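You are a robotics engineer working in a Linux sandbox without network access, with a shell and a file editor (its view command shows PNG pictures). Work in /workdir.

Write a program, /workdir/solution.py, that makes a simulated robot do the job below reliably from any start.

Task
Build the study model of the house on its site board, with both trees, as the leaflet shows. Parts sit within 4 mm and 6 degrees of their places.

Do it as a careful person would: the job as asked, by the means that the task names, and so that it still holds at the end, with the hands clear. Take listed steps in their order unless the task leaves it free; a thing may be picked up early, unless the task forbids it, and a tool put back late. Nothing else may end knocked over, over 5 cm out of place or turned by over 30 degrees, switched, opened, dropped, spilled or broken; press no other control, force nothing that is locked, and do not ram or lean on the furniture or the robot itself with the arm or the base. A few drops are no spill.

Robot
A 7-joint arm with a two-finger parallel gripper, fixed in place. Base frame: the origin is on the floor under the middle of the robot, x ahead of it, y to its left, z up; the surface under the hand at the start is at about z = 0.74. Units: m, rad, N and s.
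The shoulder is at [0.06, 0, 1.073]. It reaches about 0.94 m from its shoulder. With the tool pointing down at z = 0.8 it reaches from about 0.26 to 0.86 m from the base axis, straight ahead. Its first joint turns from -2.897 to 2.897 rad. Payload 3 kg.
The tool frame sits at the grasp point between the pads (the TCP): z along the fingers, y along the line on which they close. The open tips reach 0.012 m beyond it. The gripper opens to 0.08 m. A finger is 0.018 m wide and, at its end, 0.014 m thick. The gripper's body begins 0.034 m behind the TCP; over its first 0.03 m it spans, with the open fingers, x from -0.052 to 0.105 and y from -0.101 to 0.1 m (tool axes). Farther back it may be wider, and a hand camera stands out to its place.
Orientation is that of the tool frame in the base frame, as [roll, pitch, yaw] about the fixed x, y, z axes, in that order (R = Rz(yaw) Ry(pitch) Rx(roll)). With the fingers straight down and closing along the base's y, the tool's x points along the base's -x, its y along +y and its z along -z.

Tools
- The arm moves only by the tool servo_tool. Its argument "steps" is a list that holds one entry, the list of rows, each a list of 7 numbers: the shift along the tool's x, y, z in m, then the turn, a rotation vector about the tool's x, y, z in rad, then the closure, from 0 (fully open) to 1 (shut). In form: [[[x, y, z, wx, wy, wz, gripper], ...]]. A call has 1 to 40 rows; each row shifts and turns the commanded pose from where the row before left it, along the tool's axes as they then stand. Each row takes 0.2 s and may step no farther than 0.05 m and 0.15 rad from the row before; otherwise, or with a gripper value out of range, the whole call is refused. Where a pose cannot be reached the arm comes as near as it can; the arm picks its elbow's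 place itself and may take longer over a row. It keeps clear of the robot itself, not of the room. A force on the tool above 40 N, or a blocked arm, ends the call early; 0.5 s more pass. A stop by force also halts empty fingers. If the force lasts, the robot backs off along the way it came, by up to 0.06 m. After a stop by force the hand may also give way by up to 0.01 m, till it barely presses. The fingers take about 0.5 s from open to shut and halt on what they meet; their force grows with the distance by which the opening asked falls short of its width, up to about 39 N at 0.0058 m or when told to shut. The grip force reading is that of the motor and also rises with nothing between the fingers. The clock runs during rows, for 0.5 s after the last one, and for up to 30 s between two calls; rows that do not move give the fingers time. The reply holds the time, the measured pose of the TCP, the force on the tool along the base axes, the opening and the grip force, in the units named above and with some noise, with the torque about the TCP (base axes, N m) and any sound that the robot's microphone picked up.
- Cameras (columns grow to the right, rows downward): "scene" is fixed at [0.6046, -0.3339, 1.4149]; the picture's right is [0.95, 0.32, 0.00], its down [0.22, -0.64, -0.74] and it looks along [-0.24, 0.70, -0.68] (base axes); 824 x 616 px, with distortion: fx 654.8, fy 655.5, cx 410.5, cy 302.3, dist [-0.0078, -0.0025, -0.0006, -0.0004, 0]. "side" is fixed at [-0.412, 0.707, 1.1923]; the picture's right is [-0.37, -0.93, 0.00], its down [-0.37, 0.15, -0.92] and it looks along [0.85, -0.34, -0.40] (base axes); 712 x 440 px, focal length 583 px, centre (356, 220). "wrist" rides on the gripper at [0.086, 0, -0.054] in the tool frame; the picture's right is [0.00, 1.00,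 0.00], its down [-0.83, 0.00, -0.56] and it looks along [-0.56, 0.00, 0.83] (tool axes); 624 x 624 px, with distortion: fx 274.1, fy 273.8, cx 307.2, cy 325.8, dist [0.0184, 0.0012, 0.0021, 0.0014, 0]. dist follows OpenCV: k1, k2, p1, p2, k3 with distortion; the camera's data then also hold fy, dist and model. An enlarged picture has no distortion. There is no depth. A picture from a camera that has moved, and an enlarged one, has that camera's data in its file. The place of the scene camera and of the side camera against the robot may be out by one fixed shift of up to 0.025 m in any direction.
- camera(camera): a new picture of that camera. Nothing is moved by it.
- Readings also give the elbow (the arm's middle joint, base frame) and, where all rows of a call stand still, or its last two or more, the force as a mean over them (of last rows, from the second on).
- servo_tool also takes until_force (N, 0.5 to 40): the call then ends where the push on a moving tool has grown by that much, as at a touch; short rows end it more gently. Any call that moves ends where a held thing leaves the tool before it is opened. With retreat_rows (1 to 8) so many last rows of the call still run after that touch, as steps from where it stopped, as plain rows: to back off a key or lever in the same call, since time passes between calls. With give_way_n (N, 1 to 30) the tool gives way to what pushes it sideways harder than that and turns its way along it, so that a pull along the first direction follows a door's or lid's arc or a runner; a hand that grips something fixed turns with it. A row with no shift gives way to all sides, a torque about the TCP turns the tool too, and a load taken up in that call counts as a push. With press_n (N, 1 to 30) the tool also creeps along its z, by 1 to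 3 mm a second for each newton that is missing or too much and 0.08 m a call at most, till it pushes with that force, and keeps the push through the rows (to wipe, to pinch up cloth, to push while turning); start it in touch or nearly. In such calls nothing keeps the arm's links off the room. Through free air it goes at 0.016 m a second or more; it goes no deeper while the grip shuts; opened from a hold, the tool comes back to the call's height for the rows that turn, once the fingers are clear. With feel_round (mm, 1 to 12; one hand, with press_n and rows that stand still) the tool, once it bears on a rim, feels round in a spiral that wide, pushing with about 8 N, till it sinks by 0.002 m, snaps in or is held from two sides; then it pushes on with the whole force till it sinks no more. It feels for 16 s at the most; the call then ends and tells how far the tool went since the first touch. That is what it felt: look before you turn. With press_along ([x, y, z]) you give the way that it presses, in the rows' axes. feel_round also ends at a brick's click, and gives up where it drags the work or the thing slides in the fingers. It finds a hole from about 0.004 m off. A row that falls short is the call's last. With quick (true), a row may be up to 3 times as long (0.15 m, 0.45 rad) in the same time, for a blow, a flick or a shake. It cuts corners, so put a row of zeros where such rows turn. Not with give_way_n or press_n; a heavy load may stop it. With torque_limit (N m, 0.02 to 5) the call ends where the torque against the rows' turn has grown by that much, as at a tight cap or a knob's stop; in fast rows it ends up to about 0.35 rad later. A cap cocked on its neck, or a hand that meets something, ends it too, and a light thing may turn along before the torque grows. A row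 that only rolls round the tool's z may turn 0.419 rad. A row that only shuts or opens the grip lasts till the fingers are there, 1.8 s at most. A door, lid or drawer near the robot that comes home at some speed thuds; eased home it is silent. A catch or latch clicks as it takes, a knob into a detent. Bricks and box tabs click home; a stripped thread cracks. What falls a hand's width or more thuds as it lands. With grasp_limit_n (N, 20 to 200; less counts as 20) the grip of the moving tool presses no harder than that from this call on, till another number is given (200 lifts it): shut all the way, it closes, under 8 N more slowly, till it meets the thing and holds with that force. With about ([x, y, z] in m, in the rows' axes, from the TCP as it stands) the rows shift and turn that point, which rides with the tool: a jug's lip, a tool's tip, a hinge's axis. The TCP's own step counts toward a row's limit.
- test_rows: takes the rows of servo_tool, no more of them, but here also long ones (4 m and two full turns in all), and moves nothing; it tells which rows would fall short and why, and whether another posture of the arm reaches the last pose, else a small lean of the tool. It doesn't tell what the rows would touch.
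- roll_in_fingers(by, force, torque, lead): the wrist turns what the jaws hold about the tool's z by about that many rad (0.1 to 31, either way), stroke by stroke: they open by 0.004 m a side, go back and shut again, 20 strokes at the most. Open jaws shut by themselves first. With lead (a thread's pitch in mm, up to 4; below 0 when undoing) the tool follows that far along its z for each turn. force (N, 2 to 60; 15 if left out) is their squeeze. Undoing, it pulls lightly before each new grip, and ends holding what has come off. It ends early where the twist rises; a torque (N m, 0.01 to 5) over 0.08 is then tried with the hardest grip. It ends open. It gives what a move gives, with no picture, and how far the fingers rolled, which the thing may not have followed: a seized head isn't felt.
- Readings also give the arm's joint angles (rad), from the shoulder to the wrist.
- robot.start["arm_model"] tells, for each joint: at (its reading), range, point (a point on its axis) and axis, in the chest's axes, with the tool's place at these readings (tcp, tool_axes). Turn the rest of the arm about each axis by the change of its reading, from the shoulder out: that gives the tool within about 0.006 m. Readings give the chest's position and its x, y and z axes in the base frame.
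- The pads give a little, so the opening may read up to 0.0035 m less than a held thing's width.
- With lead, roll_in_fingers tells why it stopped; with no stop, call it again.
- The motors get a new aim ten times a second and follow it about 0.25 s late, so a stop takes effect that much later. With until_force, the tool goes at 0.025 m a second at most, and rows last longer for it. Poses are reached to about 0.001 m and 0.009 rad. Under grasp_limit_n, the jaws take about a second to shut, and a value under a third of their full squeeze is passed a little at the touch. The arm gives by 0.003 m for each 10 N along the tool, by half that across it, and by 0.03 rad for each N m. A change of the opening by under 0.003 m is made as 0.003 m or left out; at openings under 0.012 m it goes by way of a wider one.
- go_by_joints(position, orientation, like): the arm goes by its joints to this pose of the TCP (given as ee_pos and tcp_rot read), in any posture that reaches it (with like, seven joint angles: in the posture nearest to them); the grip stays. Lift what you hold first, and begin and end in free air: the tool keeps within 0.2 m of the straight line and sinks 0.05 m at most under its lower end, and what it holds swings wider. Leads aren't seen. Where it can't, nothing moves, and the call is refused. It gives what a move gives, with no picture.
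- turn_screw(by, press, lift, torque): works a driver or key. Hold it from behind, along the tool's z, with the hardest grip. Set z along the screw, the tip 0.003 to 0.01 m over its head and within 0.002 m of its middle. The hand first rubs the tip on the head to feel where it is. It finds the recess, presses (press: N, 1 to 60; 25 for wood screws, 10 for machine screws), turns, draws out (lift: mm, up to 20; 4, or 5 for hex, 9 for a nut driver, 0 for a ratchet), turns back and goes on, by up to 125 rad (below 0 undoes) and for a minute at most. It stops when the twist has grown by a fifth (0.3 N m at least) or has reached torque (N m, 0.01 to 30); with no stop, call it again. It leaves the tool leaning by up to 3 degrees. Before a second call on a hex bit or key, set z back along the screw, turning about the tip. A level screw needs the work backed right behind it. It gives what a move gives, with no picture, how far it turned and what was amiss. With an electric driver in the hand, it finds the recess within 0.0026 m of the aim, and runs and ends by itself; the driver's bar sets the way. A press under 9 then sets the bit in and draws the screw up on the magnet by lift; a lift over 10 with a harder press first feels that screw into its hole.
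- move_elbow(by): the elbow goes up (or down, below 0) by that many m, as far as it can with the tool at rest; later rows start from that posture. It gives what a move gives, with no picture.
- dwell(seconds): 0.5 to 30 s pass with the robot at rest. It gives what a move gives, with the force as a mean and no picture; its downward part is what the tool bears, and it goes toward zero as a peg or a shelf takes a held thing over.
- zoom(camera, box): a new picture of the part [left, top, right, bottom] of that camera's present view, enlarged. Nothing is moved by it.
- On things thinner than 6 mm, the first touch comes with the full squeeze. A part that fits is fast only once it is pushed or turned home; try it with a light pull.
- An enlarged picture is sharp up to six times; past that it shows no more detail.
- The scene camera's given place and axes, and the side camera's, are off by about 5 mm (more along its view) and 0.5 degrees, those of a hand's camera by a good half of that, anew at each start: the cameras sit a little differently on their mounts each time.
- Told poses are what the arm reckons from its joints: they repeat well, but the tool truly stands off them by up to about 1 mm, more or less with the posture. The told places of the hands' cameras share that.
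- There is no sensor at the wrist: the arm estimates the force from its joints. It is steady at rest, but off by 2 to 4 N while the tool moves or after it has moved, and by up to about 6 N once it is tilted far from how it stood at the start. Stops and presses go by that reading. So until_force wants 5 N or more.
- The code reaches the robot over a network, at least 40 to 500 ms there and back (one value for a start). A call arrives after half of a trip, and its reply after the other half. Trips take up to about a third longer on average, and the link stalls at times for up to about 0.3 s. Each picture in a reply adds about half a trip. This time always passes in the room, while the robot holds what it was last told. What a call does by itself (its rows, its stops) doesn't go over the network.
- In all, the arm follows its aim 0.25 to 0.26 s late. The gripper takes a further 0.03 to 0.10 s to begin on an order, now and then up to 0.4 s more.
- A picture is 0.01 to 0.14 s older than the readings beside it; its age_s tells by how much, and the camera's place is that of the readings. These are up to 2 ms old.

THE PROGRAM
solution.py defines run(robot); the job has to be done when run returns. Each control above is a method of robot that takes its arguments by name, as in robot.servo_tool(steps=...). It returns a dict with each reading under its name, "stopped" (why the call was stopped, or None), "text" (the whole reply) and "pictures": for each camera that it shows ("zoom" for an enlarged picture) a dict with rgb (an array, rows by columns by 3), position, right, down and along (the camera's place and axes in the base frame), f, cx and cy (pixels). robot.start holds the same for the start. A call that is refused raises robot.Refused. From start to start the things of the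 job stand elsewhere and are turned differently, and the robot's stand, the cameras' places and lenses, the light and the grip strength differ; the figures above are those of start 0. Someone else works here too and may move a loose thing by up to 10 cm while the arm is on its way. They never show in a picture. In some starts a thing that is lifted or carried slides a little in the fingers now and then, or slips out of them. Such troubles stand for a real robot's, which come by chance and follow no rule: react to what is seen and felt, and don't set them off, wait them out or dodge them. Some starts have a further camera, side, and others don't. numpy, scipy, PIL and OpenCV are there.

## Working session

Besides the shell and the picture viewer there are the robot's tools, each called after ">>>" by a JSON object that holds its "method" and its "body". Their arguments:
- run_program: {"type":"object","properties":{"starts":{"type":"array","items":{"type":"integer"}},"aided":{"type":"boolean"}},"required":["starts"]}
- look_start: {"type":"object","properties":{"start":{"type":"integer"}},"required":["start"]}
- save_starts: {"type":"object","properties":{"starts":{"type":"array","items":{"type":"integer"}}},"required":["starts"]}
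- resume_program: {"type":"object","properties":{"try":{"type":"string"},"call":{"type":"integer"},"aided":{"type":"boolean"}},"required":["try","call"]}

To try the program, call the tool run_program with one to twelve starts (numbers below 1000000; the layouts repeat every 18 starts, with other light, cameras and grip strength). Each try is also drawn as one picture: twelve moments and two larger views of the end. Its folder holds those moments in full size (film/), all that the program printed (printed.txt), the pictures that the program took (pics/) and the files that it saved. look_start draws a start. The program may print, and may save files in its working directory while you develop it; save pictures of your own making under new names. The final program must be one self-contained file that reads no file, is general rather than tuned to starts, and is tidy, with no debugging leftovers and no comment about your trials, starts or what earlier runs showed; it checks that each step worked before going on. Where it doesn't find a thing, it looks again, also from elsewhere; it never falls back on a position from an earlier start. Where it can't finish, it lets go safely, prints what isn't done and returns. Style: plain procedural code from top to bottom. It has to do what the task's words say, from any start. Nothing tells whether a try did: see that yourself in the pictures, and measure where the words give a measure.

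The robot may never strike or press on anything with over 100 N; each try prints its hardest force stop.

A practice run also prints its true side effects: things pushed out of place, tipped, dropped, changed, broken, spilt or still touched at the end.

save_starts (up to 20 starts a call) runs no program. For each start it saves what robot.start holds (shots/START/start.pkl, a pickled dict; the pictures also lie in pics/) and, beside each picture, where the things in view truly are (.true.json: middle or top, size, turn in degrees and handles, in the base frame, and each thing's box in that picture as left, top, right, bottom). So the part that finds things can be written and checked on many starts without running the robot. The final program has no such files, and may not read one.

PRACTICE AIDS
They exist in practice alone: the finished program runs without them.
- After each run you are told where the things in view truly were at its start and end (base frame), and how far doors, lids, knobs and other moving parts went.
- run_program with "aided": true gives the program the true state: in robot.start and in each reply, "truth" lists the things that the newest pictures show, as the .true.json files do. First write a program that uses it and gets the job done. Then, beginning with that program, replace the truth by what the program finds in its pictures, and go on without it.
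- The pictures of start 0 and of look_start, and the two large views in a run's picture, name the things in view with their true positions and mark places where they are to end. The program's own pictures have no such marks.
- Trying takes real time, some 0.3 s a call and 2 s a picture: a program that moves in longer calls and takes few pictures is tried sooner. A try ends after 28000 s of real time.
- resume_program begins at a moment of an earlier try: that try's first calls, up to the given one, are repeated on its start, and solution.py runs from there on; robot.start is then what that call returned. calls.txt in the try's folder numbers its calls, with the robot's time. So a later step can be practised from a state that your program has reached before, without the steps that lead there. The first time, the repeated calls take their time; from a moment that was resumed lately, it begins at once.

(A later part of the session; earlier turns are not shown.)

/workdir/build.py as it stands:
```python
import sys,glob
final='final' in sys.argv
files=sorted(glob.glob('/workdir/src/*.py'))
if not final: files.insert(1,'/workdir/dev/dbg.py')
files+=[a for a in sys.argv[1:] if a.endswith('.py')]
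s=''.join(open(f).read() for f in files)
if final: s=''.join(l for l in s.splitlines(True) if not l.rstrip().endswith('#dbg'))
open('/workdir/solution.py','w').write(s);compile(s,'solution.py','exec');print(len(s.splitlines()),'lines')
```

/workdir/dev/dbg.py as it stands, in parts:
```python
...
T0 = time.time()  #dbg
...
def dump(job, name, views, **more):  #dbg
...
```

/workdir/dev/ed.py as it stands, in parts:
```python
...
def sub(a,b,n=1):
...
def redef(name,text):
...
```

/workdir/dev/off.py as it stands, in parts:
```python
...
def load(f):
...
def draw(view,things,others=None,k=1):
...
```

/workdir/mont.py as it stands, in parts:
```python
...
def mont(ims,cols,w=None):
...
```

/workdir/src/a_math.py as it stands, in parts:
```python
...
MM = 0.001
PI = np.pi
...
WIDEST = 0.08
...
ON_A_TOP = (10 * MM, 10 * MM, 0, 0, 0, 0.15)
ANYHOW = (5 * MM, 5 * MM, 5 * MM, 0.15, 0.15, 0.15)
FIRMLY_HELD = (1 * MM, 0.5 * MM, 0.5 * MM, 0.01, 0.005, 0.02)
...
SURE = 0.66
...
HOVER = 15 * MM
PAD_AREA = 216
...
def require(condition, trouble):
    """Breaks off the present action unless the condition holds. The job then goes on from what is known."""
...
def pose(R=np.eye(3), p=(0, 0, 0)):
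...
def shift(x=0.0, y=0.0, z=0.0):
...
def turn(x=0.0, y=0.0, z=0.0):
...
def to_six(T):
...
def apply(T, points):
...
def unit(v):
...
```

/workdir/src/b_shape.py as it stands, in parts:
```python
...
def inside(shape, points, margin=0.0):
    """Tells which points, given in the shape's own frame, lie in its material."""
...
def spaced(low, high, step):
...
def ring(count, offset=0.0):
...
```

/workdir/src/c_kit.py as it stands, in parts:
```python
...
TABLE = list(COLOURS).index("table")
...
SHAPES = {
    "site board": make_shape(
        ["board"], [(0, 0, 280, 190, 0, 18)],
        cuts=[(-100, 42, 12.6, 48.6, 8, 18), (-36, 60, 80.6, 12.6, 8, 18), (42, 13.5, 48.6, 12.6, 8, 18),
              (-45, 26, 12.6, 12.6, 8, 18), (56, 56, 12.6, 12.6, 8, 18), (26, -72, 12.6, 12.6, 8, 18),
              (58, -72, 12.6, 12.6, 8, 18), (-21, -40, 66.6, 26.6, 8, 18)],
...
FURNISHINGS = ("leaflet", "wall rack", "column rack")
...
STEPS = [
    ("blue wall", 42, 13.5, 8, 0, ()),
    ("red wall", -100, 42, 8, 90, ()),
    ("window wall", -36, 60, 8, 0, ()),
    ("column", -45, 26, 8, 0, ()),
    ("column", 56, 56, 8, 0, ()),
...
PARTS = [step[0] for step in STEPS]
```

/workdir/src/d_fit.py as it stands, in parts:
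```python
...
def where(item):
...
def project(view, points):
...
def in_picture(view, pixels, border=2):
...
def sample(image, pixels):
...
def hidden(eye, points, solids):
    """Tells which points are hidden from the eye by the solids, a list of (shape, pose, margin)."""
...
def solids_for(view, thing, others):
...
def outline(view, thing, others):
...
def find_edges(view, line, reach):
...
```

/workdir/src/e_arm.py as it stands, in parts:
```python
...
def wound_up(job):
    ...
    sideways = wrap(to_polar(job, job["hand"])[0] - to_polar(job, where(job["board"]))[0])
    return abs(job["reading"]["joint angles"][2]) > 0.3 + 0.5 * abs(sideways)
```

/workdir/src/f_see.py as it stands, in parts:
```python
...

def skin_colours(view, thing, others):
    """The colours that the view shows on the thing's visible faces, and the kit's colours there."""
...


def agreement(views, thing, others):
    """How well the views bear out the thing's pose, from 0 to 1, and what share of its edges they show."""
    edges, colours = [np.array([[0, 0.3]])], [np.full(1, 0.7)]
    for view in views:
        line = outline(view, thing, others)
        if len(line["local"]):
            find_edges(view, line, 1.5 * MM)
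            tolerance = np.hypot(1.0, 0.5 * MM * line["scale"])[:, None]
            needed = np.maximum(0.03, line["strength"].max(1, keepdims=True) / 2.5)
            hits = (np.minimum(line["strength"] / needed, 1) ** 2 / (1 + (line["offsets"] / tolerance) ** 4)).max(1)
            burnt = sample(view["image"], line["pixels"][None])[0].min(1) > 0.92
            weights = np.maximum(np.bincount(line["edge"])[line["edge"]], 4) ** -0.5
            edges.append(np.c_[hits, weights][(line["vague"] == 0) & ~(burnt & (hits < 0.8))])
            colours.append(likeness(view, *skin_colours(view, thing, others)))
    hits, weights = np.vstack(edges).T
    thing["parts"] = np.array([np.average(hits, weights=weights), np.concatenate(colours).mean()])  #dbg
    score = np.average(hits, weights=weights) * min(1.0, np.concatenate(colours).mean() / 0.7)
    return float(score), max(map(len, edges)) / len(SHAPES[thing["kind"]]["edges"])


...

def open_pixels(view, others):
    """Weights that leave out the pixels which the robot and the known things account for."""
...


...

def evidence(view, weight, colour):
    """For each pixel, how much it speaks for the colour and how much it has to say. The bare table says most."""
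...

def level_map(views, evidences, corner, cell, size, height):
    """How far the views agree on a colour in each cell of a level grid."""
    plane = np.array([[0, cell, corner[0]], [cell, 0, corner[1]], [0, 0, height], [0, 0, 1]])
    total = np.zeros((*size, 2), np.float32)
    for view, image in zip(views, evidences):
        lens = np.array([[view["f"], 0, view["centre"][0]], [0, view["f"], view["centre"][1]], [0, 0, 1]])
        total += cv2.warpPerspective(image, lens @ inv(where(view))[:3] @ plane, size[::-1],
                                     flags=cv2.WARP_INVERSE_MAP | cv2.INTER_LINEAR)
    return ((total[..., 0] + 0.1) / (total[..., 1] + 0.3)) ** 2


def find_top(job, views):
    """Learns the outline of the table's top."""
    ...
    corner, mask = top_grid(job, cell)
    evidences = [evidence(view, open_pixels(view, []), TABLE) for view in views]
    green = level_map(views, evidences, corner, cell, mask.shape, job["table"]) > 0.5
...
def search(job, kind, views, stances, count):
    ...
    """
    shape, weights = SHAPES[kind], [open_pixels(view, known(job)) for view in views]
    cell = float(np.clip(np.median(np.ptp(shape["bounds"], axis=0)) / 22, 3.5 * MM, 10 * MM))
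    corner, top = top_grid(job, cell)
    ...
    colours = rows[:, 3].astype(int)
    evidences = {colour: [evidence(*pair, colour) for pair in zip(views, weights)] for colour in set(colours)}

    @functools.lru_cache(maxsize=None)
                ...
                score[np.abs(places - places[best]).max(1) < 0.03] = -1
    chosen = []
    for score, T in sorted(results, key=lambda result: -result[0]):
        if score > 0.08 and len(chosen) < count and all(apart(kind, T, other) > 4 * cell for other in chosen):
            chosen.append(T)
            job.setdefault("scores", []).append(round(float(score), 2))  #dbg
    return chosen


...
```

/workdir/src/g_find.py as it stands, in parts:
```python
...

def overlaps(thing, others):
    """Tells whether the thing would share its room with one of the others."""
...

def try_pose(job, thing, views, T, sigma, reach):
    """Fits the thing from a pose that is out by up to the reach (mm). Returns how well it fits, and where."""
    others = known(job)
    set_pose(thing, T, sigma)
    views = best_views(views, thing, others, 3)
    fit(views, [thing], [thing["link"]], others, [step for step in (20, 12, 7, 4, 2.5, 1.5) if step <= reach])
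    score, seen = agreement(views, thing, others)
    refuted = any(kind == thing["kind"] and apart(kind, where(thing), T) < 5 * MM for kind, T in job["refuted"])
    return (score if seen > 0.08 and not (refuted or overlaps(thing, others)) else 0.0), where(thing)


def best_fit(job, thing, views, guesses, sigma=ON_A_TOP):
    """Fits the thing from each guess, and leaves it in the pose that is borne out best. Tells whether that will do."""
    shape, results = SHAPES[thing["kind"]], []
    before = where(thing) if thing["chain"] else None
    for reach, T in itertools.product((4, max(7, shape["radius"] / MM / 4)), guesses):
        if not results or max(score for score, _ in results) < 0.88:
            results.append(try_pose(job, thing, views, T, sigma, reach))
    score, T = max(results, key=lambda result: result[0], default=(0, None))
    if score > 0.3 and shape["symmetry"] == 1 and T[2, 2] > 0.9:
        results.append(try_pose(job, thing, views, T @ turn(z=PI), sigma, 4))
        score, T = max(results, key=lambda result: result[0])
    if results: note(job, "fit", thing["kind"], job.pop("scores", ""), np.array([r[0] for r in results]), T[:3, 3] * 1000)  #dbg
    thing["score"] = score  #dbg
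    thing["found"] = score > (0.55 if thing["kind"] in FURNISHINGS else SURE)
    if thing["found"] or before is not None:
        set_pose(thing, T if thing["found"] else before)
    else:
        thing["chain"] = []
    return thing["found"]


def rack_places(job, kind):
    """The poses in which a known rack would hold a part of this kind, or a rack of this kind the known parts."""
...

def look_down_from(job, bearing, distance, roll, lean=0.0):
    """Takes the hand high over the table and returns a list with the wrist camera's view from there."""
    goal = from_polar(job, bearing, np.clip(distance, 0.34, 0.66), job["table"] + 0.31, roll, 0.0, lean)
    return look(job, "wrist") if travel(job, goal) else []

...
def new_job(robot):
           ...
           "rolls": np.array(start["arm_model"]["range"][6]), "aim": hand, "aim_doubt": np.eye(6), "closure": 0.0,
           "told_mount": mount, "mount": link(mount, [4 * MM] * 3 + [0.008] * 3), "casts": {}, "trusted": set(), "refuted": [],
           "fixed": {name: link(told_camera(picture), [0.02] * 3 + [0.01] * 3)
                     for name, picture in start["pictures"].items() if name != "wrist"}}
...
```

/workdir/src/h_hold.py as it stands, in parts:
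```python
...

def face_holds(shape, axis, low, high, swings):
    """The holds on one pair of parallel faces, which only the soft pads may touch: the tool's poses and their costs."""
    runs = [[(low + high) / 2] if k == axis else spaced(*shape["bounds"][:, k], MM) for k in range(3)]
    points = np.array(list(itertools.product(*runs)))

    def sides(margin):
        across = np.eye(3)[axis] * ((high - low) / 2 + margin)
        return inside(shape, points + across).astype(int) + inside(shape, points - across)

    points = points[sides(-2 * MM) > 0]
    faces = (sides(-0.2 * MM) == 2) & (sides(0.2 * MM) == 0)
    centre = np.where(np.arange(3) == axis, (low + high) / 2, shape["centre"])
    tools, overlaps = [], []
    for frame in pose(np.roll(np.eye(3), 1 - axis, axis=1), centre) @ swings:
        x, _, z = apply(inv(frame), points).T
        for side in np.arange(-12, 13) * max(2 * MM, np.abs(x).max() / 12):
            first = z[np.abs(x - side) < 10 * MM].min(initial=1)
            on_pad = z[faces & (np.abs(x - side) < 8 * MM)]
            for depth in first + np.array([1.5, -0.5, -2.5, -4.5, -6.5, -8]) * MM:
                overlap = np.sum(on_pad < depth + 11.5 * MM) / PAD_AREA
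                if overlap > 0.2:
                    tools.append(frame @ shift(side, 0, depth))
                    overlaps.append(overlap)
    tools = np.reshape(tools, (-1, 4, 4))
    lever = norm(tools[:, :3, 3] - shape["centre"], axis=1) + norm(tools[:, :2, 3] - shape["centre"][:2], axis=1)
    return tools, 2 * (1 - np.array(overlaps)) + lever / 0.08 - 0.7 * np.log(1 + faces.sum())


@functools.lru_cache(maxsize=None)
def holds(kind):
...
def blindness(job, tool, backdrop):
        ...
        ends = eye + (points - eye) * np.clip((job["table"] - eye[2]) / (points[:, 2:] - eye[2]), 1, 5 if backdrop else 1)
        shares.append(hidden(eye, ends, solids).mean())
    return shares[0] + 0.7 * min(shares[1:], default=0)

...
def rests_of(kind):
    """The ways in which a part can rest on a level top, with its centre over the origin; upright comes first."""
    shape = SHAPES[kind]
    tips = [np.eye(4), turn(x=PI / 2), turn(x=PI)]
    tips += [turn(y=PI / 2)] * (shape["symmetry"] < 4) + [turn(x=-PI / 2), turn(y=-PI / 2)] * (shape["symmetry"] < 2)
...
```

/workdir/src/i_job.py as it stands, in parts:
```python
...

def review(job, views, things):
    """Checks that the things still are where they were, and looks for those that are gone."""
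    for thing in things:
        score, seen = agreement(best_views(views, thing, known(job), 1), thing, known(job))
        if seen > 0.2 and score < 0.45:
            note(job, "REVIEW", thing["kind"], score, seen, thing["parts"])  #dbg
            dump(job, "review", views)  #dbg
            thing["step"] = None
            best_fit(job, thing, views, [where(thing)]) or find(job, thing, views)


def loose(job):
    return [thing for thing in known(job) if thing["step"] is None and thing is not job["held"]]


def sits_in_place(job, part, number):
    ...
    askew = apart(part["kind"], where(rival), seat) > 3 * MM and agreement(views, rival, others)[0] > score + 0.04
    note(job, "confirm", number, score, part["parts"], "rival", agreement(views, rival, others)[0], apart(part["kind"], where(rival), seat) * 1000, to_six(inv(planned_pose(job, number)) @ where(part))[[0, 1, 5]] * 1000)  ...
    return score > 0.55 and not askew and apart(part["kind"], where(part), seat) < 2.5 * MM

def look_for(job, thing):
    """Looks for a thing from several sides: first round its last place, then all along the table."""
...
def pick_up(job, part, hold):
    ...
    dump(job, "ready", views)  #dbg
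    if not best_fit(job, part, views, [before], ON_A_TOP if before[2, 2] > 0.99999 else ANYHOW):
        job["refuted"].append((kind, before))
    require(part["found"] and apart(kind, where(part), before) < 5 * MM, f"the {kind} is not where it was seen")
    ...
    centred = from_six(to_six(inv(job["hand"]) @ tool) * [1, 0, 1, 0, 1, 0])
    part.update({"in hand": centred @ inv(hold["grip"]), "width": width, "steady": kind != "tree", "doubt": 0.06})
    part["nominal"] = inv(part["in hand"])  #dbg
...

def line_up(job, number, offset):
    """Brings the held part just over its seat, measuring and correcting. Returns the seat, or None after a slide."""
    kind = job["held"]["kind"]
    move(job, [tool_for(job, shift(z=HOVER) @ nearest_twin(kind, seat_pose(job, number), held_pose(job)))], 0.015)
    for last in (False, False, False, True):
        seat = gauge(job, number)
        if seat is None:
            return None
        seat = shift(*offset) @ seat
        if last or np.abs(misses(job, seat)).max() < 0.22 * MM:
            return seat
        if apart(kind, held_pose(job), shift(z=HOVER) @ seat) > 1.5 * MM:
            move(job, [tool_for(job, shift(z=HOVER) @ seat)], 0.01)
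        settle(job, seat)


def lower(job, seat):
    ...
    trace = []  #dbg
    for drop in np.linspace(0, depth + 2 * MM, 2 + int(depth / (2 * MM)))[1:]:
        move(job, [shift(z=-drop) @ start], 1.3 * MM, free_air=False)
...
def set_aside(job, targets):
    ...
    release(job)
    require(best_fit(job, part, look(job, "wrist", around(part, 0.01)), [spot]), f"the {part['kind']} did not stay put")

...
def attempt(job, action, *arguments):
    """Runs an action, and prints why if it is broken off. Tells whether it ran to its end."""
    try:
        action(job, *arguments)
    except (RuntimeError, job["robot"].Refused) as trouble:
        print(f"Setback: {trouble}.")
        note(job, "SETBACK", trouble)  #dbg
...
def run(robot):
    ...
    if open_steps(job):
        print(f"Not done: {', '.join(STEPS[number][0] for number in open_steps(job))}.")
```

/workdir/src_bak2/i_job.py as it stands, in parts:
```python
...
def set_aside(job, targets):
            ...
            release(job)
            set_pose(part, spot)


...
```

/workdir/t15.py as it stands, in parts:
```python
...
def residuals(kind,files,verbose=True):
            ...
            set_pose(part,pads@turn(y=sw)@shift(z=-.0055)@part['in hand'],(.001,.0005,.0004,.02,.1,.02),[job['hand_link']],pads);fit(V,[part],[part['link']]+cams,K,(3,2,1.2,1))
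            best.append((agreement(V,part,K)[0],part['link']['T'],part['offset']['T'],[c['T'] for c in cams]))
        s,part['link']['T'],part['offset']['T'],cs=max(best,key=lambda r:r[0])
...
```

```bash
cd /workdir && cp -r src src_bak3 && cat > /tmp/e5.py <<'EOF'
exec(open('/workdir/dev/ed.py').read())
sub('ANYHOW = (','NEAR_A_TOP = (10 * MM, 10 * MM, 1 * MM, 0.005, 0.005, 0.05)\nANYHOW = (')
redef('skin_colours','''
def colour_match(views, thing, others):
    """How well the colours on the thing's visible faces match the kit's, from 0 to 1."""
    skin, T, matches = SHAPES[thing["kind"]]["skin"], where(thing), [0.7]
    points = apply(T, skin[:, :3])
    for view in views:
        eye, pixels = where(view)[:3, 3], project(view, points)[0]
        keep = ((unit(eye - points) * (skin[:, 3:6] @ T[:3, :3].T)).sum(1) > 0.25) & in_picture(view, pixels)
        keep[keep] = ~hidden(eye, points[keep], solids_for(view, thing, others))
        matches += list(likeness(view, sample(view["image"], pixels[None])[0][keep], skin[keep, 6].astype(int)))
    return min(1.0, np.mean(matches) / 0.7)
''')
redef('agreement','''
def agreement(views, thing, others):
    """How well the views' edges bear out the thing's pose, from 0 to 1, and what share of its edges they show."""
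    edges = [np.array([[0, 0.3]])]
    for view in views:
        line = outline(view, thing, others)
        if len(line["local"]):
            find_edges(view, line, 1.5 * MM)
            tolerance = np.hypot(1.0, 0.5 * MM * line["scale"])[:, None]
            needed = np.maximum(0.03, line["strength"].max(1, keepdims=True) / 2.5)
            hits = (np.minimum(line["strength"] / needed, 1) ** 2 / (1 + (line["offsets"] / tolerance) ** 4)).max(1)
            burnt = sample(view["image"], line["pixels"][None])[0].min(1) > 0.92
            weights = np.maximum(np.bincount(line["edge"])[line["edge"]], 4) ** -0.5
            edges.append(np.c_[hits, weights][(line["vague"] == 0) & ~(burnt & (hits < 0.8))])
    hits, weights = np.vstack(edges).T
    return float(np.average(hits, weights=weights)), max(map(len, edges)) / len(SHAPES[thing["kind"]]["edges"])
''')
redef('open_pixels','''
def strange_edges(job, view):
    """For each pixel, how near it is to edges that belong to no known thing, from 0 to 1."""
    smooth = cv2.GaussianBlur(view["image"], (0, 0), 1.0)
    slope = np.hypot(*(norm(cv2.Sobel(smooth, -1, k, 1 - k), axis=2) / 8 for k in (0, 1)))
    edges = np.clip((slope - 2 * np.median(slope)) / 0.008, 0, 1)
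    for thing in known(job):
        line = outline(view, thing, known(job))
        for pixel, scale in zip(line["pixels"].round().astype(int).tolist(), line["scale"]):
            cv2.circle(edges, pixel, round(2.5 + 2 * MM * scale), 0, -1)
    camera = where(view)
    scale = view["f"] * abs(camera[2, 2]) / (camera[2, 3] - job["table"])
    return np.minimum(2 * cv2.GaussianBlur(edges, (0, 0), 3.5 * MM * scale), 1)


def backdrop(job, view):
    """For each pixel: how far the known things account for it, and the height below which they may hide a thing."""
    accounted, heights = np.zeros((2, *view["size"]), np.float32)
    for thing in known(job):
        shape = SHAPES[thing["kind"]]
        mask = silhouette(view, shape, where(thing)) > 0
        match = np.max([likeness(view, view["image"][mask], int(colour)) for colour in set(shape["skin"][:, 6])], axis=0)
        accounted[mask] = np.maximum(accounted[mask], match)
        heights[mask] = np.maximum(heights[mask], (match > 0.5) * around(thing, 0)[:, 2].max())
    if "covered" not in view:
        rows, columns = np.mgrid[2:view["size"][0]:4, 2:view["size"][1]:4]
        rays = np.c_[(np.c_[columns.ravel(), rows.ravel()] - view["centre"]) / view["f"], np.ones(rows.size)]
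        robot = hidden(where(view)[:3, 3], apply(where(view), 2 * rays), view["robot"]).reshape(rows.shape)
        view["covered"] = cv2.resize(robot.astype(np.float32), view["size"][::-1]) > 0.3
        view["strange"] = strange_edges(job, view)
        view["table"] = likeness(view, view["image"], TABLE)
    return accounted * (1 - view["strange"]), heights + np.float32(9) * view["covered"]
''')
redef('evidence','''
def evidence(view, accounted, heights, colour):
    """For each pixel: how much it speaks for the colour, how much it has to say, and above which height."""
    own = likeness(view, view["image"], colour) * (1 - accounted)
    weight = np.minimum(own + view["table"] + 0.25 + 0.5 * accounted, 1)
    return np.dstack([cv2.blur(np.dstack([weight * own, weight]), (3, 3)), heights])
''')
redef('level_map','''
def level_map(views, evidences, corner, cell, size, height):
    """How far the views agree on a colour in each cell of a level grid."""
    plane = np.array([[0, cell, corner[0]], [cell, 0, corner[1]], [0, 0, height], [0, 0, 1]])
    total = np.zeros((*size, 2), np.float32)
    for view, image in zip(views, evidences):
        lens = np.array([[view["f"], 0, view["centre"][0]], [0, view["f"], view["centre"][1]], [0, 0, 1]])
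        votes = cv2.warpPerspective(image, lens @ inv(where(view))[:3] @ plane, size[::-1],
                                    flags=cv2.WARP_INVERSE_MAP | cv2.INTER_LINEAR)
        total += votes[..., :2] * (votes[..., 2:] < height)
    return ((total[..., 0] + 0.1) / (total[..., 1] + 0.3)) ** 2
''')
sub('evidence(view, open_pixels(view, []), TABLE)','evidence(view, *backdrop(job, view), TABLE)')
sub('''    shape, weights = SHAPES[kind], [open_pixels(view, known(job)) for view in views]
''','''    shape = SHAPES[kind]
''')
sub('''    evidences = {colour: [evidence(*pair, colour) for pair in zip(views, weights)] for colour in set(colours)}
''','''    evidences = {colour: [evidence(view, *backdrop(job, view), colour) for view in views] for colour in set(colours)}
''')
sub('''    chosen = []
    for score, T in sorted(results, key=lambda result: -result[0]):
        if score > 0.08 and len(chosen) < count and all(apart(kind, T, other) > 4 * cell for other in chosen):
            chosen.append(T)
            job.setdefault("scores", []).append(round(float(score), 2))  #dbg
    return chosen
''','''    return best_few(kind, results, count, 4 * cell)


def search_freely(job, kind, views, middle, radius):
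    """The likeliest poses of a thing that may lie any way round near a place: a swarm of guesses climbs the evidence."""
    shape, cell, random = SHAPES[kind], 3 * MM, np.random.default_rng(0)
    corner, size = np.r_[middle[:2] - radius, job["table"] - 2 * cell], (int(2 * radius / cell),) * 2
    rows = probes(shape, 1.5 * cell)
    colours, layers = np.unique(rows[:, 3].astype(int), return_inverse=True)
    grid = []
    for colour in colours:
        evidences = [evidence(view, *backdrop(job, view), colour) for view in views]
        grid.append(np.dstack([level_map(views, evidences, corner, cell, size, corner[2] + k * cell) * (k > 1)
                               for k in range(60)]))
    grid = np.array(grid)
    chances = grid.max(0).astype(float).ravel() ** 4
    places = np.c_[np.unravel_index(random.choice(len(chances), 1500, p=chances / chances.sum()), grid.shape[1:])] * 1.0
    turns, scores = Rotation.random(1500, 0).as_matrix(), np.full(1500, -1.0)
    for spread in np.geomspace(0.5, 0.03, 90):
        new_turns = Rotation.from_rotvec(random.normal(0, spread, (1500, 3))).as_matrix() @ turns
        new_places = places + random.normal(0, 0.5 * spread * shape["radius"] / cell, (1500, 3))
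        cells = (new_turns @ (rows[:, :3] - shape["centre"]).T / cell + new_places[..., None]).round().astype(int)
        new_scores = grid.take(np.ravel_multi_index((layers, *cells.transpose(1, 0, 2)), grid.shape, "clip")) @ rows[:, 4]
        better = new_scores > scores
        turns[better], places[better], scores[better] = new_turns[better], new_places[better], new_scores[better]
    poses = [pose(R, corner + place * cell) @ shift(*-shape["centre"]) for R, place in zip(turns, places)]
    return best_few(kind, zip(scores, poses), 8, 3 * cell)


def best_few(kind, results, count, distance):
    """Of pairs of a score and a pose, the best poses that lie well apart."""
    chosen = []
    for score, T in sorted(results, key=lambda result: -result[0]):
        if score > 0.08 and len(chosen) < count and all(apart(kind, T, other) > distance for other in chosen):
            chosen.append(T)
            SCORES.append(round(float(score), 2))  #dbg
    return chosen
''')
redef('try_pose','''
def try_pose(job, thing, views, T, sigma, reach):
    """Fits the thing from a pose that is out by up to the reach (mm). Returns how well its edges fit, and where."""
    set_pose(thing, T, sigma)
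    views = best_views(views, thing, known(job), 3 + (sigma == ANYHOW))
    fit(views, [thing], [thing["link"]], known(job), [step for step in (20, 12, 7, 4, 2.5, 1.5) if step <= reach])
    return agreement(views, thing, known(job))[0], where(thing)


def try_guess(job, thing, views, T, sigma, reach):
    """Like try_pose, for a place where the thing has not been seen yet: colours, room and past errors count too."""
    score, T = try_pose(job, thing, views, T, sigma, reach)
    views = best_views(views, thing, known(job), 3) if score > 0.3 else []
    refuted = any(kind == thing["kind"] and apart(kind, T, other) < 3 * MM for kind, other in job["refuted"])
    if agreement(views[:1], thing, known(job))[1] < 0.07 or overlaps(job, thing):
        return 0.0, T
    return score * colour_match(views, thing, known(job)) - 0.15 * refuted, T


def follow(job, thing, views):
    """Fits a thing afresh where it was last seen. Tells whether it is still there."""
    before = where(thing)
    score, T = try_pose(job, thing, views, before, NEAR_A_TOP, 4)
    for sigma in (NEAR_A_TOP, ANYHOW):
        if score < 0.75:
            score, T = max((score + 0.05, T), try_pose(job, thing, views, before, sigma, 7), key=lambda result: result[0])
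    note(job, "follow", thing["kind"], score, to_six(inv(before) @ T) * 1000)  #dbg
    thing["found"] = score > 0.6
    set_pose(thing, T if thing["found"] else before)
    return thing["found"]
''')
redef('overlaps','''
def overlaps(job, thing):
    """Tells whether the thing would share its room with the table or with a known thing."""
    shape = SHAPES[thing["kind"]]
    core = apply(where(thing), shape["skin"][::5, :3] - 2 * MM * shape["skin"][::5, 3:6])
    return core[:, 2].min() < job["table"] - 2 * MM or any(
        inside(SHAPES[other["kind"]], apply(inv(where(other)), core)).mean() > 0.05
        for other in known(job) if other is not thing)
''')
redef('best_fit','''
def best_fit(job, thing, views, guesses, sigma=ON_A_TOP):
    """Fits the thing from each guess, and leaves it in the pose that is borne out best. Tells whether that will do."""
    shape, results = SHAPES[thing["kind"]], []
    before = where(thing) if thing["chain"] else None
    for reach, T in itertools.product((4, max(7, shape["radius"] / MM / 4)), guesses):
        if not results or max(score for score, _ in results) < 0.88:
            results.append(try_guess(job, thing, views, T, sigma, reach))
    score, T = max(results, key=lambda result: result[0], default=(0, None))
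    flips = [turn(z=PI)] * (shape["symmetry"] == 1) + [turn(x=PI), turn(y=PI), np.eye(4)] * (sigma == ANYHOW)
    for flip in flips if score > 0.3 else ():
        results.append(try_guess(job, thing, views, T @ shift(*shape["middle"]) @ flip @ shift(*-shape["middle"]), sigma, 7))
    score, T = max(results, key=lambda result: result[0], default=(0, None))
    if results: note(job, "fit", thing["kind"], SCORES[:3], np.sort([r[0] for r in results])[::-1][:3], T[:3, 3] * 1000, "up", T[2, :3]); SCORES.clear()  #dbg
    thing["score"] = score  #dbg
    thing["found"] = score > (0.55 if thing["kind"] in FURNISHINGS else SURE)
    if thing["found"] or before is not None:
        set_pose(thing, T if thing["found"] else before)
    else:
        thing["chain"] = []
    return thing["found"]
''')
redef('face_holds','''
def face_holds(shape, axis, low, high, swings):
    """The holds on one pair of parallel faces, which only the soft pads may touch: the tool's poses and their costs."""
    runs = [[(low + high) / 2] if k == axis else spaced(*shape["bounds"][:, k], MM) for k in range(3)]
    points = np.array(list(itertools.product(*runs)))

    def sides(margin):
        across = np.eye(3)[axis] * ((high - low) / 2 + margin)
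        return inside(shape, points + across).astype(int) + inside(shape, points - across)

    points = points[sides(-2 * MM) > 0]
    jutting = sides(0.2 * MM) > 0
    faces = (sides(-0.2 * MM) == 2) & ~jutting
    centre = np.where(np.arange(3) == axis, (low + high) / 2, shape["centre"])
    tools, shares = [], []
    for frame in pose(np.roll(np.eye(3), 1 - axis, axis=1), centre) @ swings:
        x, _, z = apply(inv(frame), points).T
        for side in np.arange(-12, 13) * max(2 * MM, np.abs(x).max() / 12):
            deepest = (z - 15.7 * MM * jutting)[np.abs(x - side) < 10 * MM].min(initial=1) + 1.5 * MM
            on_pad = z[faces & (np.abs(x - side) < 8 * MM)]
            for depth in deepest - np.array([0, 2, 4, 6]) * MM:
                share = np.sum(on_pad < depth + 11.5 * MM) / PAD_AREA
                if share > 0.14:
                    tools.append(frame @ shift(side, 0, depth))
                    shares.append(share)
    tools, shares = np.reshape(tools, (-1, 4, 4)), np.array(shares)
    lever = norm(tools[:, :3, 3] - shape["centre"], axis=1) + norm(tools[:, :2, 3] - shape["centre"][:2], axis=1)
    return tools, 0.3 / shares - 1.7 * shares + lever / 0.08 - 0.7 * np.log(1 + faces.sum())
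''')
redef('review','''
def review(job, views, things):
    """Checks that the things still are where they were, and looks for those that are gone."""
    for thing in things:
        score, seen = agreement(best_views(views, thing, known(job), 1), thing, known(job))
        if seen > 0.2 and score < 0.45:
            double, thing["found"] = new_thing(thing["kind"]), False
            set_pose(double, where(thing))
            thing["found"] = follow(job, double, views) and apart(thing["kind"], where(double), where(thing)) < 5 * MM
            if not thing["found"]:
                note(job, "REVIEW", thing["kind"], score, seen)  #dbg
                dump(job, "review", views)  #dbg
                thing["step"] = None
                follow(job, thing, views) or find(job, thing, views)
''')
redef('look_for','''
def look_round(job, bearing, distance, radius):
    """Views a patch of the table from all sides. Returns the views and the patch's middle."""
    middle = from_polar(job, bearing, distance, job["table"] + 0.03, 0.0)[:3, 3]
    views = []
    for roll in (1.4, 0.0, -1.6, -3.1):
        views += look_down_from(job, bearing + 0.05 * np.sin(roll) / distance, distance - 0.05 * np.cos(roll), roll,
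                                points=middle + radius * ring(8))
    return views + fixed_views(job, middle + radius * ring(8)), middle


def look_for(job, thing):
    """Looks for a thing however it may lie: first round its last place, then all along the table."""
    kind, bearing = thing["kind"], to_polar(job, where(job["board"]))[0]
    patches = [(bearing + offset, 0.55, 0.3) for offset in (0.0, -0.6, 0.6)]
    guesses = [where(thing)] if thing["chain"] else []
    for T in guesses:
        patches = [(*to_polar(job, T)[:2], radius) for radius in (0.05 + 1.4 * SHAPES[kind]["radius"], 0.25)] + patches
    guesses += [seat_pose(job, number) for number in open_steps(job)[:1] if PARTS[number] == kind]
    for patch in patches:
        views, middle = look_round(job, *patch)
        dump(job, "lost", views, kind=kind, middle=middle, radius=patch[2], guesses=guesses)  #dbg
        if not (best_fit(job, thing, views, guesses + search_freely(job, kind, views, middle, patch[2]), ANYHOW)
                or find(job, thing, views)):
            continue
        review(job, views, [other for other in known(job) if other is not thing])
        return
    raise RuntimeError(f"a {kind} was not found")
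''')
sub('def look_down_from(job, bearing, distance, roll, lean=0.0):','def look_down_from(job, bearing, distance, roll, lean=0.0, points=None):')
sub('return look(job, "wrist") if travel(job, goal) else []','return look(job, "wrist", points) if travel(job, goal) else []')
sub('''    if not best_fit(job, part, views, [before], ON_A_TOP if before[2, 2] > 0.99999 else ANYHOW):
''','''    if not follow(job, part, views):
''')
sub('''    require(best_fit(job, part, look(job, "wrist", around(part, 0.01)), [spot]), f"the''','''    set_pose(part, spot)
    require(follow(job, part, look(job, "wrist", around(part, 0.01))), f"the''')
sub('part["parts"], ','',None)
sub('"steady": kind != "tree"','"steady": kind not in ("tree", "column")')
sub('> 0.3 + 0.5 * abs(sideways)','> 0.55 + 0.5 * abs(sideways)')
EOF
python3 /tmp/e5.py; echo 'SCORES = []  #dbg' >> dev/dbg.py
cat > t16.py <<'EOF'
exec(open('dev/off.py').read())
import collections
def note(*a): pass
R=collections.defaultdict(list)
for f in sorted(glob.glob(f'runs/{sys.argv[1]}*/*ready.pkl')):
    job,V,m=load(f)
    part=min([t for t in known(job) if t['kind'] in PARTS],key=lambda t:gap(apply(where(t),SHAPES[t['kind']]['points']),solid([-.001,-.001,.038,.001,.001,.04]),job['hand'],.2))
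    B=where(part);s,T=try_pose(job,part,V,B,NEAR_A_TOP,4);R[part['kind']].append('%.2f/%.1f'%(s,(T-B)[2,3]*1000)+('('+f[14:20]+')' if s<.7 else ''))
for k,v in R.items(): print(k,*v)
EOF
cat > t17.py <<'EOF'
exec(open('dev/off.py').read())
ims=[]
for a in sys.argv[1:]:
  for f in sorted(glob.glob(f'runs/{a}*lost.pkl')):
    job,V,m=load(f);kind=m['kind'];t=[t for t in job['things'] if t['kind']==kind and not t['found']][0];t0=time.time();print(f)
    middle=m.get('middle',np.array([.25,.404,.77]));G=search_freely(job,kind,V,middle,m.get('radius',.11));t1=time.time()
    best_fit(job,t,V,m.get('guesses',[])+G,ANYHOW);print('    %.0f+%.0fs'%(t1-t0,time.time()-t1),'centre',apply(where(t),SHAPES[kind]['middle'])*1000,[(x['centre'],x['tilt']) for x in job.get('truth') or [] if kind.split()[0] in x['name'] and norm(x['centre'][:2]-middle[:2])<.12])
    for v in V[1:4:2]:
        e=evidence(v,*backdrop(dict(job,things=[x for x in job['things'] if x is not t]),v),int(SHAPES[kind]['skin'][0,6]))
        p=project(v,middle+m.get('radius',.11)*ring(8))[0];c=tuple((p.min(0)+p.max(0))/2);r=int(np.ptp(p,axis=0).max())
        ims+=[cv2.getRectSubPix(x,(r,r),c) for x in (draw(v,[t] if t['chain'] else [],known(job)+[t]),(np.dstack([e[...,0],e[...,0],e[...,1]*.5+e[...,0]*.5])*255).astype('u1'))]
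for i,im in enumerate(ims): cv2.imwrite(f'/tmp/v{i}.png',im)
os.system('python3 mont.py /tmp/o.png 4 370 '+' '.join(f'/tmp/v{i}.png' for i in range(len(ims))))
EOF
python3 t16.py 023; python3 t17.py 023_start4/138
```

```text
blue wall 0.99/0.0 0.99/-0.1 0.99/0.0 0.99/-0.1 0.99/-0.2 0.99/0.3
red wall 0.99/-0.2 0.98/-0.2 0.99/-0.1 0.99/-0.2 0.98/-0.1 0.99/-0.1
window wall 0.99/0.0 0.99/-0.1 0.94/0.5 0.99/0.4 0.99/-0.0 0.94/-0.3 0.99/0.2
column 0.79/0.4 0.89/0.4 0.65/-0.5(0/106_) 0.80/0.4 0.85/0.1 0.97/0.2 0.91/0.2 0.90/0.2 0.96/0.2 0.63/0.1(10/111) 0.93/0.4 0.98/0.0 0.53/0.2(11/074) 0.51/0.0(11/081) 0.51/0.1(11/088) 0.98/0.0 0.58/0.1(11/110) 0.84/-0.4 0.88/0.5 0.90/0.1 0.95/0.2 0.85/0.4 0.86/-0.2 0.77/0.5 0.99/0.3 0.89/-0.1 0.90/0.1 0.85/0.4 0.88/0.1 0.52/0.1(4/185_)
staircase 0.99/0.6 0.99/0.2
long slab 0.97/0.0 0.99/0.1
terrace slab 0.98/0.1 0.97/-0.1
notched wall 0.99/0.1 0.99/-0.0 0.99/-0.0 0.99/0.2
beam 0.99/0.1 0.89/0.1 0.72/0.3 0.57/-0.2(10/261) 0.93/-0.3 0.90/0.2 0.75/-0.4 0.92/-0.2 0.99/0.1 0.94/0.0 0.79/-0.7 0.97/0.2 0.98/-0.1 0.97/-0.1 0.99/0.2 0.98/-0.2 0.97/-0.2
tree 0.85/0.3
runs/023_start4/138_lost.pkl
    fit column [0.27, 0.27, 0.25] [0.62 0.6  0.6 ] [241.27 409.55 824.56] up [ 0.24 -0.06 -0.97]
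    2+2s centre [ 0.   0.  36.3] [([0.228, 0.426, 0.784], 0), ([0.245, 0.41, 0.789], 14)]
```

View /tmp/o.png

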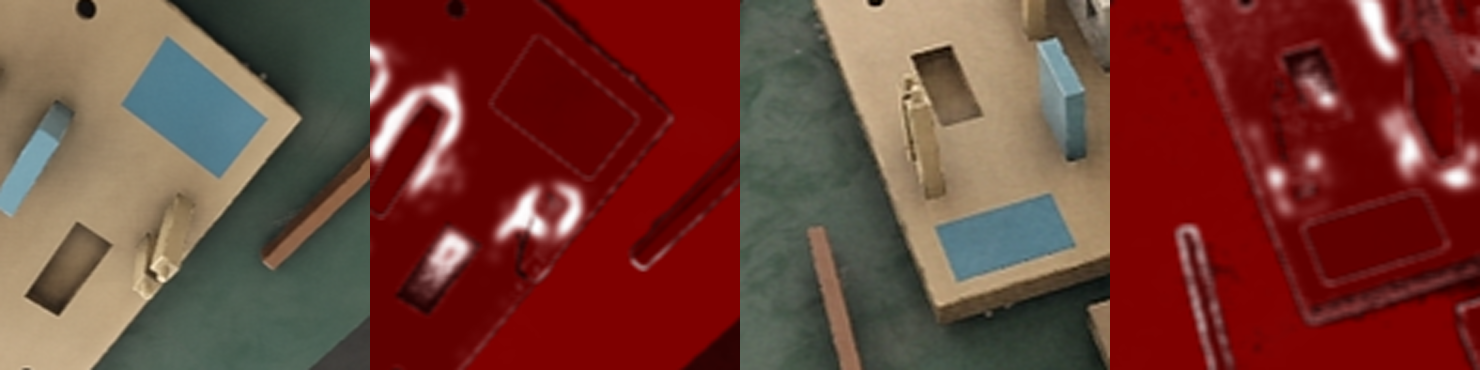

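```bash
cd /workdir && cat > t18.py <<'EOF'
exec(open('dev/off.py').read())
ims=[]
for r,i in (('023_start0',0),('023_start2',1),('023_start4',0),('023_start10',1),('023_start16',0),('015_start17',1)):
    for f in sorted(glob.glob(f'runs/{r}/*confirm.pkl')):
        job,V,m=pickle.load(open(f,'rb'))
        if m['number']==5: break
    job,V,m=load(f);v=V[i];im=v['image'];sc=v['f']/project(v,where(job['board'])[:3,3])[1]*MM
    s=max(1,.6*sc);h=hues(cv2.GaussianBlur(im,(0,0),1.5*s))
    g=lambda q:np.dstack([cv2.Sobel(cv2.GaussianBlur(np.log(im+.03),(0,0),q),-1,k,1-k)/8 for k in (0,1)])
    e=norm(g(s)-g(2.5*s),axis=2)*s;print(r,sc,np.median(e))
    a=(h[...,0]-v['cast'][0]);b=(h[...,1]-v['cast'][1]);l=h[...,2]-v['cast'][2]
    gray=lambda x:cv2.cvtColor(np.clip(x*255,0,255).astype('u1'),cv2.COLOR_GRAY2BGR)
    ims.append([(im[...,::-1]*255).astype('u1'),gray(.3-(a+b)*6),gray(e/.012)])
ims=[x for col in zip(*ims) for x in col]
for i,im in enumerate(ims): cv2.imwrite(f'/tmp/v{i}.png',im[:,(im.shape[1]-im.shape[0])//2:][:,:im.shape[0]])
os.system('python3 mont.py /tmp/o.png 6 290 '+' '.join(f'/tmp/v{i}.png' for i in range(len(ims))))
EOF
python3 t18.py
```

```text
023_start0 3.453059857127878 0.006879453293040072
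023_start2 3.233239996643975 0.006777472704428605
023_start4 2.8020615098102986 0.005838125713583396
023_start10 2.8472024964683573 0.012629990255969467
023_start16 3.399309982585502 0.009948652423825751
015_start17 3.3548781663288003 0.006459035987483557
```

View /tmp/o.png

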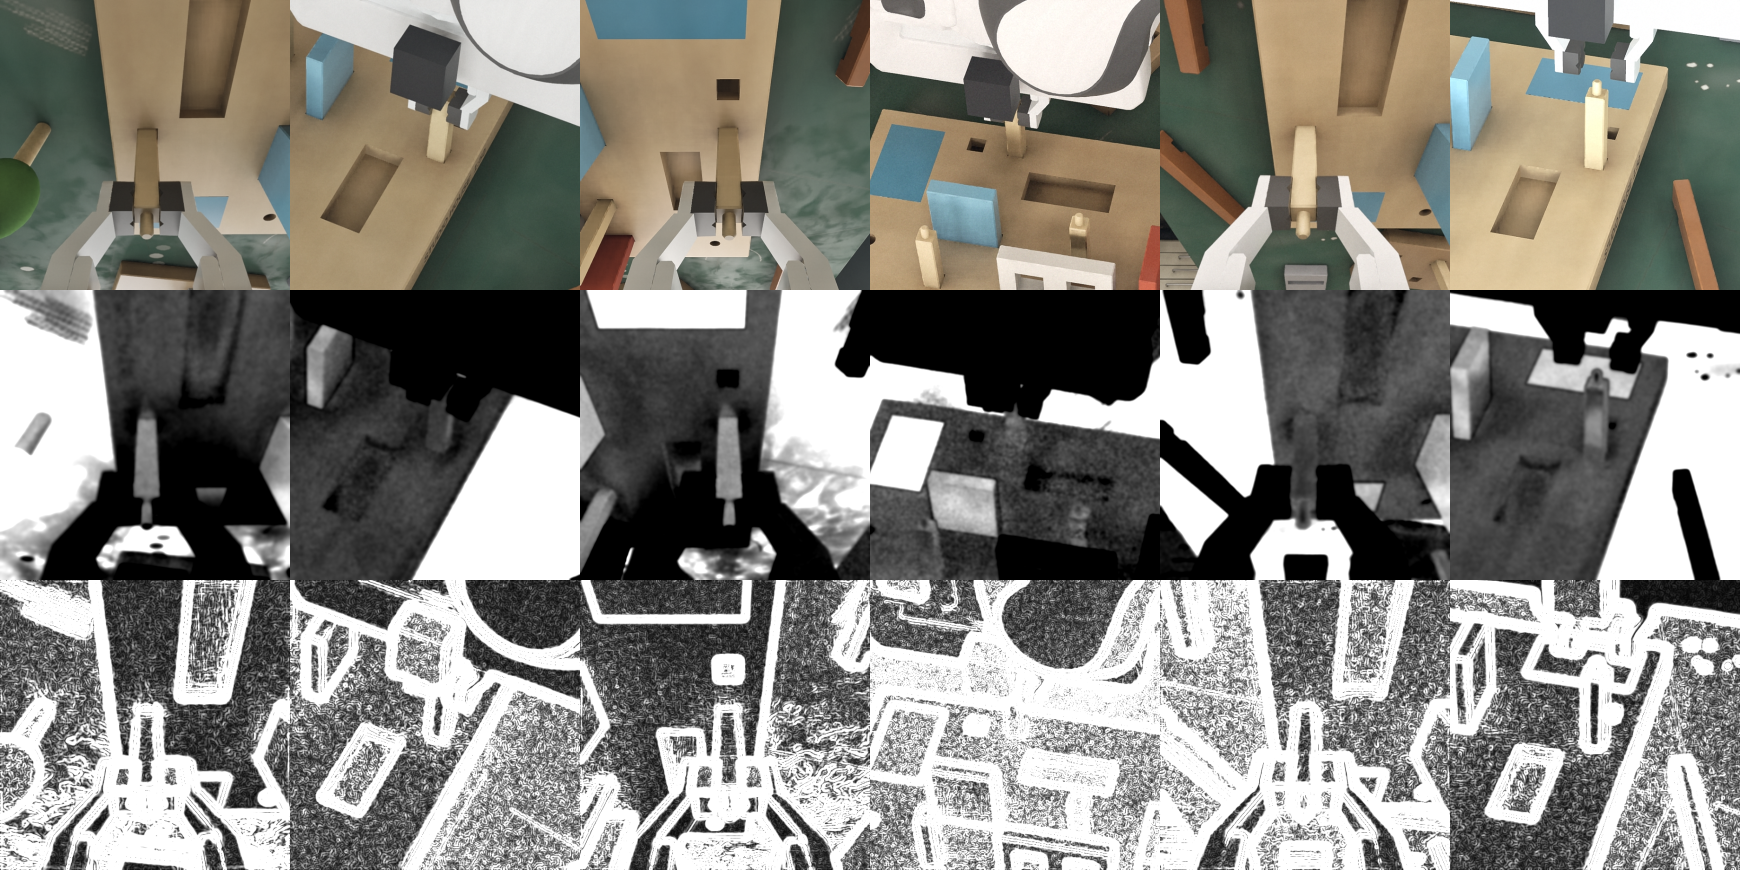

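```bash
cd /workdir && cat > /tmp/e6.py <<'EOF'
exec(open('/workdir/dev/ed.py').read())
redef('strange_edges','''
def strange_edges(job, view):
    """For each pixel, how near it is to sharp edges that belong to no known thing, from 0 to 1."""
    def slope(blur):
        smooth = cv2.GaussianBlur(view["image"], (0, 0), blur)
        return np.hypot(*(norm(cv2.Sobel(smooth, -1, k, 1 - k), axis=2) for k in (0, 1)))

    camera = where(view)
    millimetre = MM * view["f"] * abs(camera[2, 2]) / (camera[2, 3] - job["table"])
    fine, coarse = (slope(factor * max(0.7, 0.6 * millimetre)) for factor in (1, 2.5))
    edges = np.clip((fine - 1.2 * coarse) / (2 * np.quantile(fine, 0.3) + 0.004) - 0.8, 0, 1)
    for thing in known(job):
        line = outline(view, thing, known(job))
        for pixel, scale in zip(line["pixels"].round().astype(int).tolist(), line["scale"]):
            cv2.circle(edges, pixel, round(1.5 + 2 * MM * scale), 0, -1)
    return np.minimum(6 * cv2.GaussianBlur(edges, (0, 0), 4 * millimetre), 1)
''')
redef('line_up','''
def line_up(job, number, offset):
    """Brings the held part just over its seat, measuring and correcting. Returns the seat, or None after a slide."""
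    kind = job["held"]["kind"]
    seat = nearest_twin(kind, seat_pose(job, number), held_pose(job))
    for _ in range(3):
        move(job, [tool_for(job, shift(z=HOVER) @ seat)], 0.015)
        seat = gauge(job, number)
        if seat is None:
            return None
        if apart(kind, held_pose(job), shift(z=HOVER) @ seat) < 2 * MM:
            break
    settle(job, shift(*offset) @ seat)
    return seat
''')
sub('''    for drop in np.linspace(0, depth + 2 * MM, 2 + int(depth / (2 * MM)))[1:]:''','''    for drop in np.linspace(min(depth, 4 * MM), depth + 2 * MM, 2 + int(abs(depth) / (2.8 * MM))):''')
sub('''        shares.append(hidden(eye, ends, solids).mean())
    return shares[0] + 0.7 * min(shares[1:], default=0)''','''        aside = abs(unit(eye - tool[:3, 3]) @ tool[:3, 1])
        shares.append((1 - hidden(eye, ends, solids).mean()) * (min(1, 0.1 + 2 * aside) if backdrop and shares else 1))
    return 1.7 - shares[0] - 0.7 * max(shares[1:], default=0)''')
sub('''    except (RuntimeError, job["robot"].Refused) as trouble:
        print(f"Setback: {trouble}.")''','''    except (RuntimeError, job["robot"].Refused) as trouble:
        job["trouble"] = trouble''')
sub('''"""Runs an action, and prints why if it is broken off.''','''"""Runs an action, and notes why if it is broken off.''')
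sub('''        print(f"Not done: {', '.join(STEPS[number][0] for number in open_steps(job))}.")''','''        print(f"Gave up: {job['trouble']}. Not done: {', '.join(PARTS[number] for number in open_steps(job))}.")''')
sub('''"refuted": [],''','''"refuted": [],
           "trouble": "no hold brings the part to its seat",''')
EOF
python3 /tmp/e6.py; cat > dev/run_drop.py <<'EOF'

DROPPED = set()
_move = move
RNG = np.random.default_rng(int(time.time()))
def move(job, poses, stride=0.048, free_air=True, **options):
    part = job["held"]
    if part and free_air and id(part) not in DROPPED and stride > 0.011 and not options:
        rows = rows_through(job, poses, stride)
        if RNG.random() < 0.3 or stride == 0.015:
            DROPPED.add(id(part))
            rows = rows[:RNG.integers(1, min(len(rows), 38) + 1)]
            job["closure"] = max(0, 1 - (part["width"] + 0.003) / WIDEST)
            rows.append([0.0] * 6 + [job["closure"]])
            reply = job["robot"].servo_tool(steps=[rows])
            note(job, "FORCED DROP", part["kind"], np.array(reply["ee_pos"]) * 1000)
            take_reading(job, dict(reply, opening=0.0, stopped="dropped"))
    _move(job, poses, stride, free_air, **options)
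_look_for = look_for
def look_for(job, thing):
    try:
        _look_for(job, thing)
    finally:
        c = apply(where(thing), SHAPES[thing["kind"]]["middle"])
        note(job, "LOCATED", thing["kind"], thing["found"], c * 1000, "tilt", np.degrees(np.arccos(np.clip(where(thing)[2, 2], -1, 1))), "TRUE", [(t["centre"], t["tilt"]) for t in job.get("truth") or [] if thing["kind"].split()[0] in t["name"] and norm(t["centre"] - c) < 0.08])
SKIP = set()
_open = open_steps
def open_steps(job):
    out = []
    for n in _open(job):
        if set(STEPS[n][5]) & SKIP: SKIP.add(n)
        if n not in SKIP: out.append(n)
    return out
def run(robot):
    job = new_job(robot)
    survey(job)
    actions = [0] * len(STEPS)
    while open_steps(job) and time.time() - T0 < LIMIT:
        number = open_steps(job)[0]
        actions[number] += 1
        note(job, "=== step", number, STEPS[number][0], actions[number])
        ok = attempt(job, work_on, number)
        if not ok and (actions[number] >= 6 or "not found" in str(job["trouble"]) or "no hold" in str(job["trouble"])):
            SKIP.add(number); dump(job, "skip", [], number=number)
            print("skip", number, job["trouble"])
            for t in list(job["things"]):
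                if t["kind"] == PARTS[number] and t["step"] is None and not t["found"]: job["things"] = [x for x in job["things"] if x is not t]
    attempt(job, free_hand); attempt(job, stand_back)
    print("actions", actions, "time", round(time.time() - T0), "pics", job["count"])
LIMIT = 2400
EOF
python3 t17.py 023_start4/138; python3 t10.py 2 7 | grep -iE "stair|slow" | cut -c1-170; python3 t9.py 0 10 | cut -c1-330; python3 build.py dev/run_drop.py
```

```text
runs/023_start4/138_lost.pkl
    fit column [0.4, 0.39, 0.39] [0.89 0.89 0.77] [251.67 404.66 754.06] up [ 0.01 -0.24  0.97]
    3+2s centre [245.17 410.58 789.28] [([0.228, 0.426, 0.784], 0), ([0.245, 0.41, 0.789], 14)]
    hold staircase 1 1 8.12 at [28.   11.75 83.36] w 10.0 pick [ 0.86 -3.1   0.    0.39] put [ 0.6  -0.09  0.    0.39]
   slow 2.26010799407959
    hold staircase 1 1 7.2 at [28.   10.17 83.  ] w 10.0 pick [ 0.85 -0.34  0.   -0.26] put [ 0.53  1.6   0.   -0.26]
1839 linesTraceback (most recent call last):
  File "/workdir/t9.py", line 9, in <module>
    find(job,t,V)
    ~~~~^^^^^^^^^
  File "/workdir/src/g_find.py", line 96, in find
    return best_fit(job, thing, views, search(job, kind, views, [(facing, 2.0)], 4))
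  File "/workdir/src/g_find.py", line 63, in best_fit
    results.append(try_guess(job, thing, views, T, sigma, reach))
                   ~~~~~~~~~^^^^^^^^^^^^^^^^^^^^^^^^^^^^^^^^^^^^
  File "/workdir/src/g_find.py", line 38, in try_guess
    refuted = any(kind == thing["kind"] and apart(kind, T, other) < 3 * MM for kind, other in job["refuted"])
                                                                                              ~~~^^^^^^^^^^^
KeyError: 'refuted'
```

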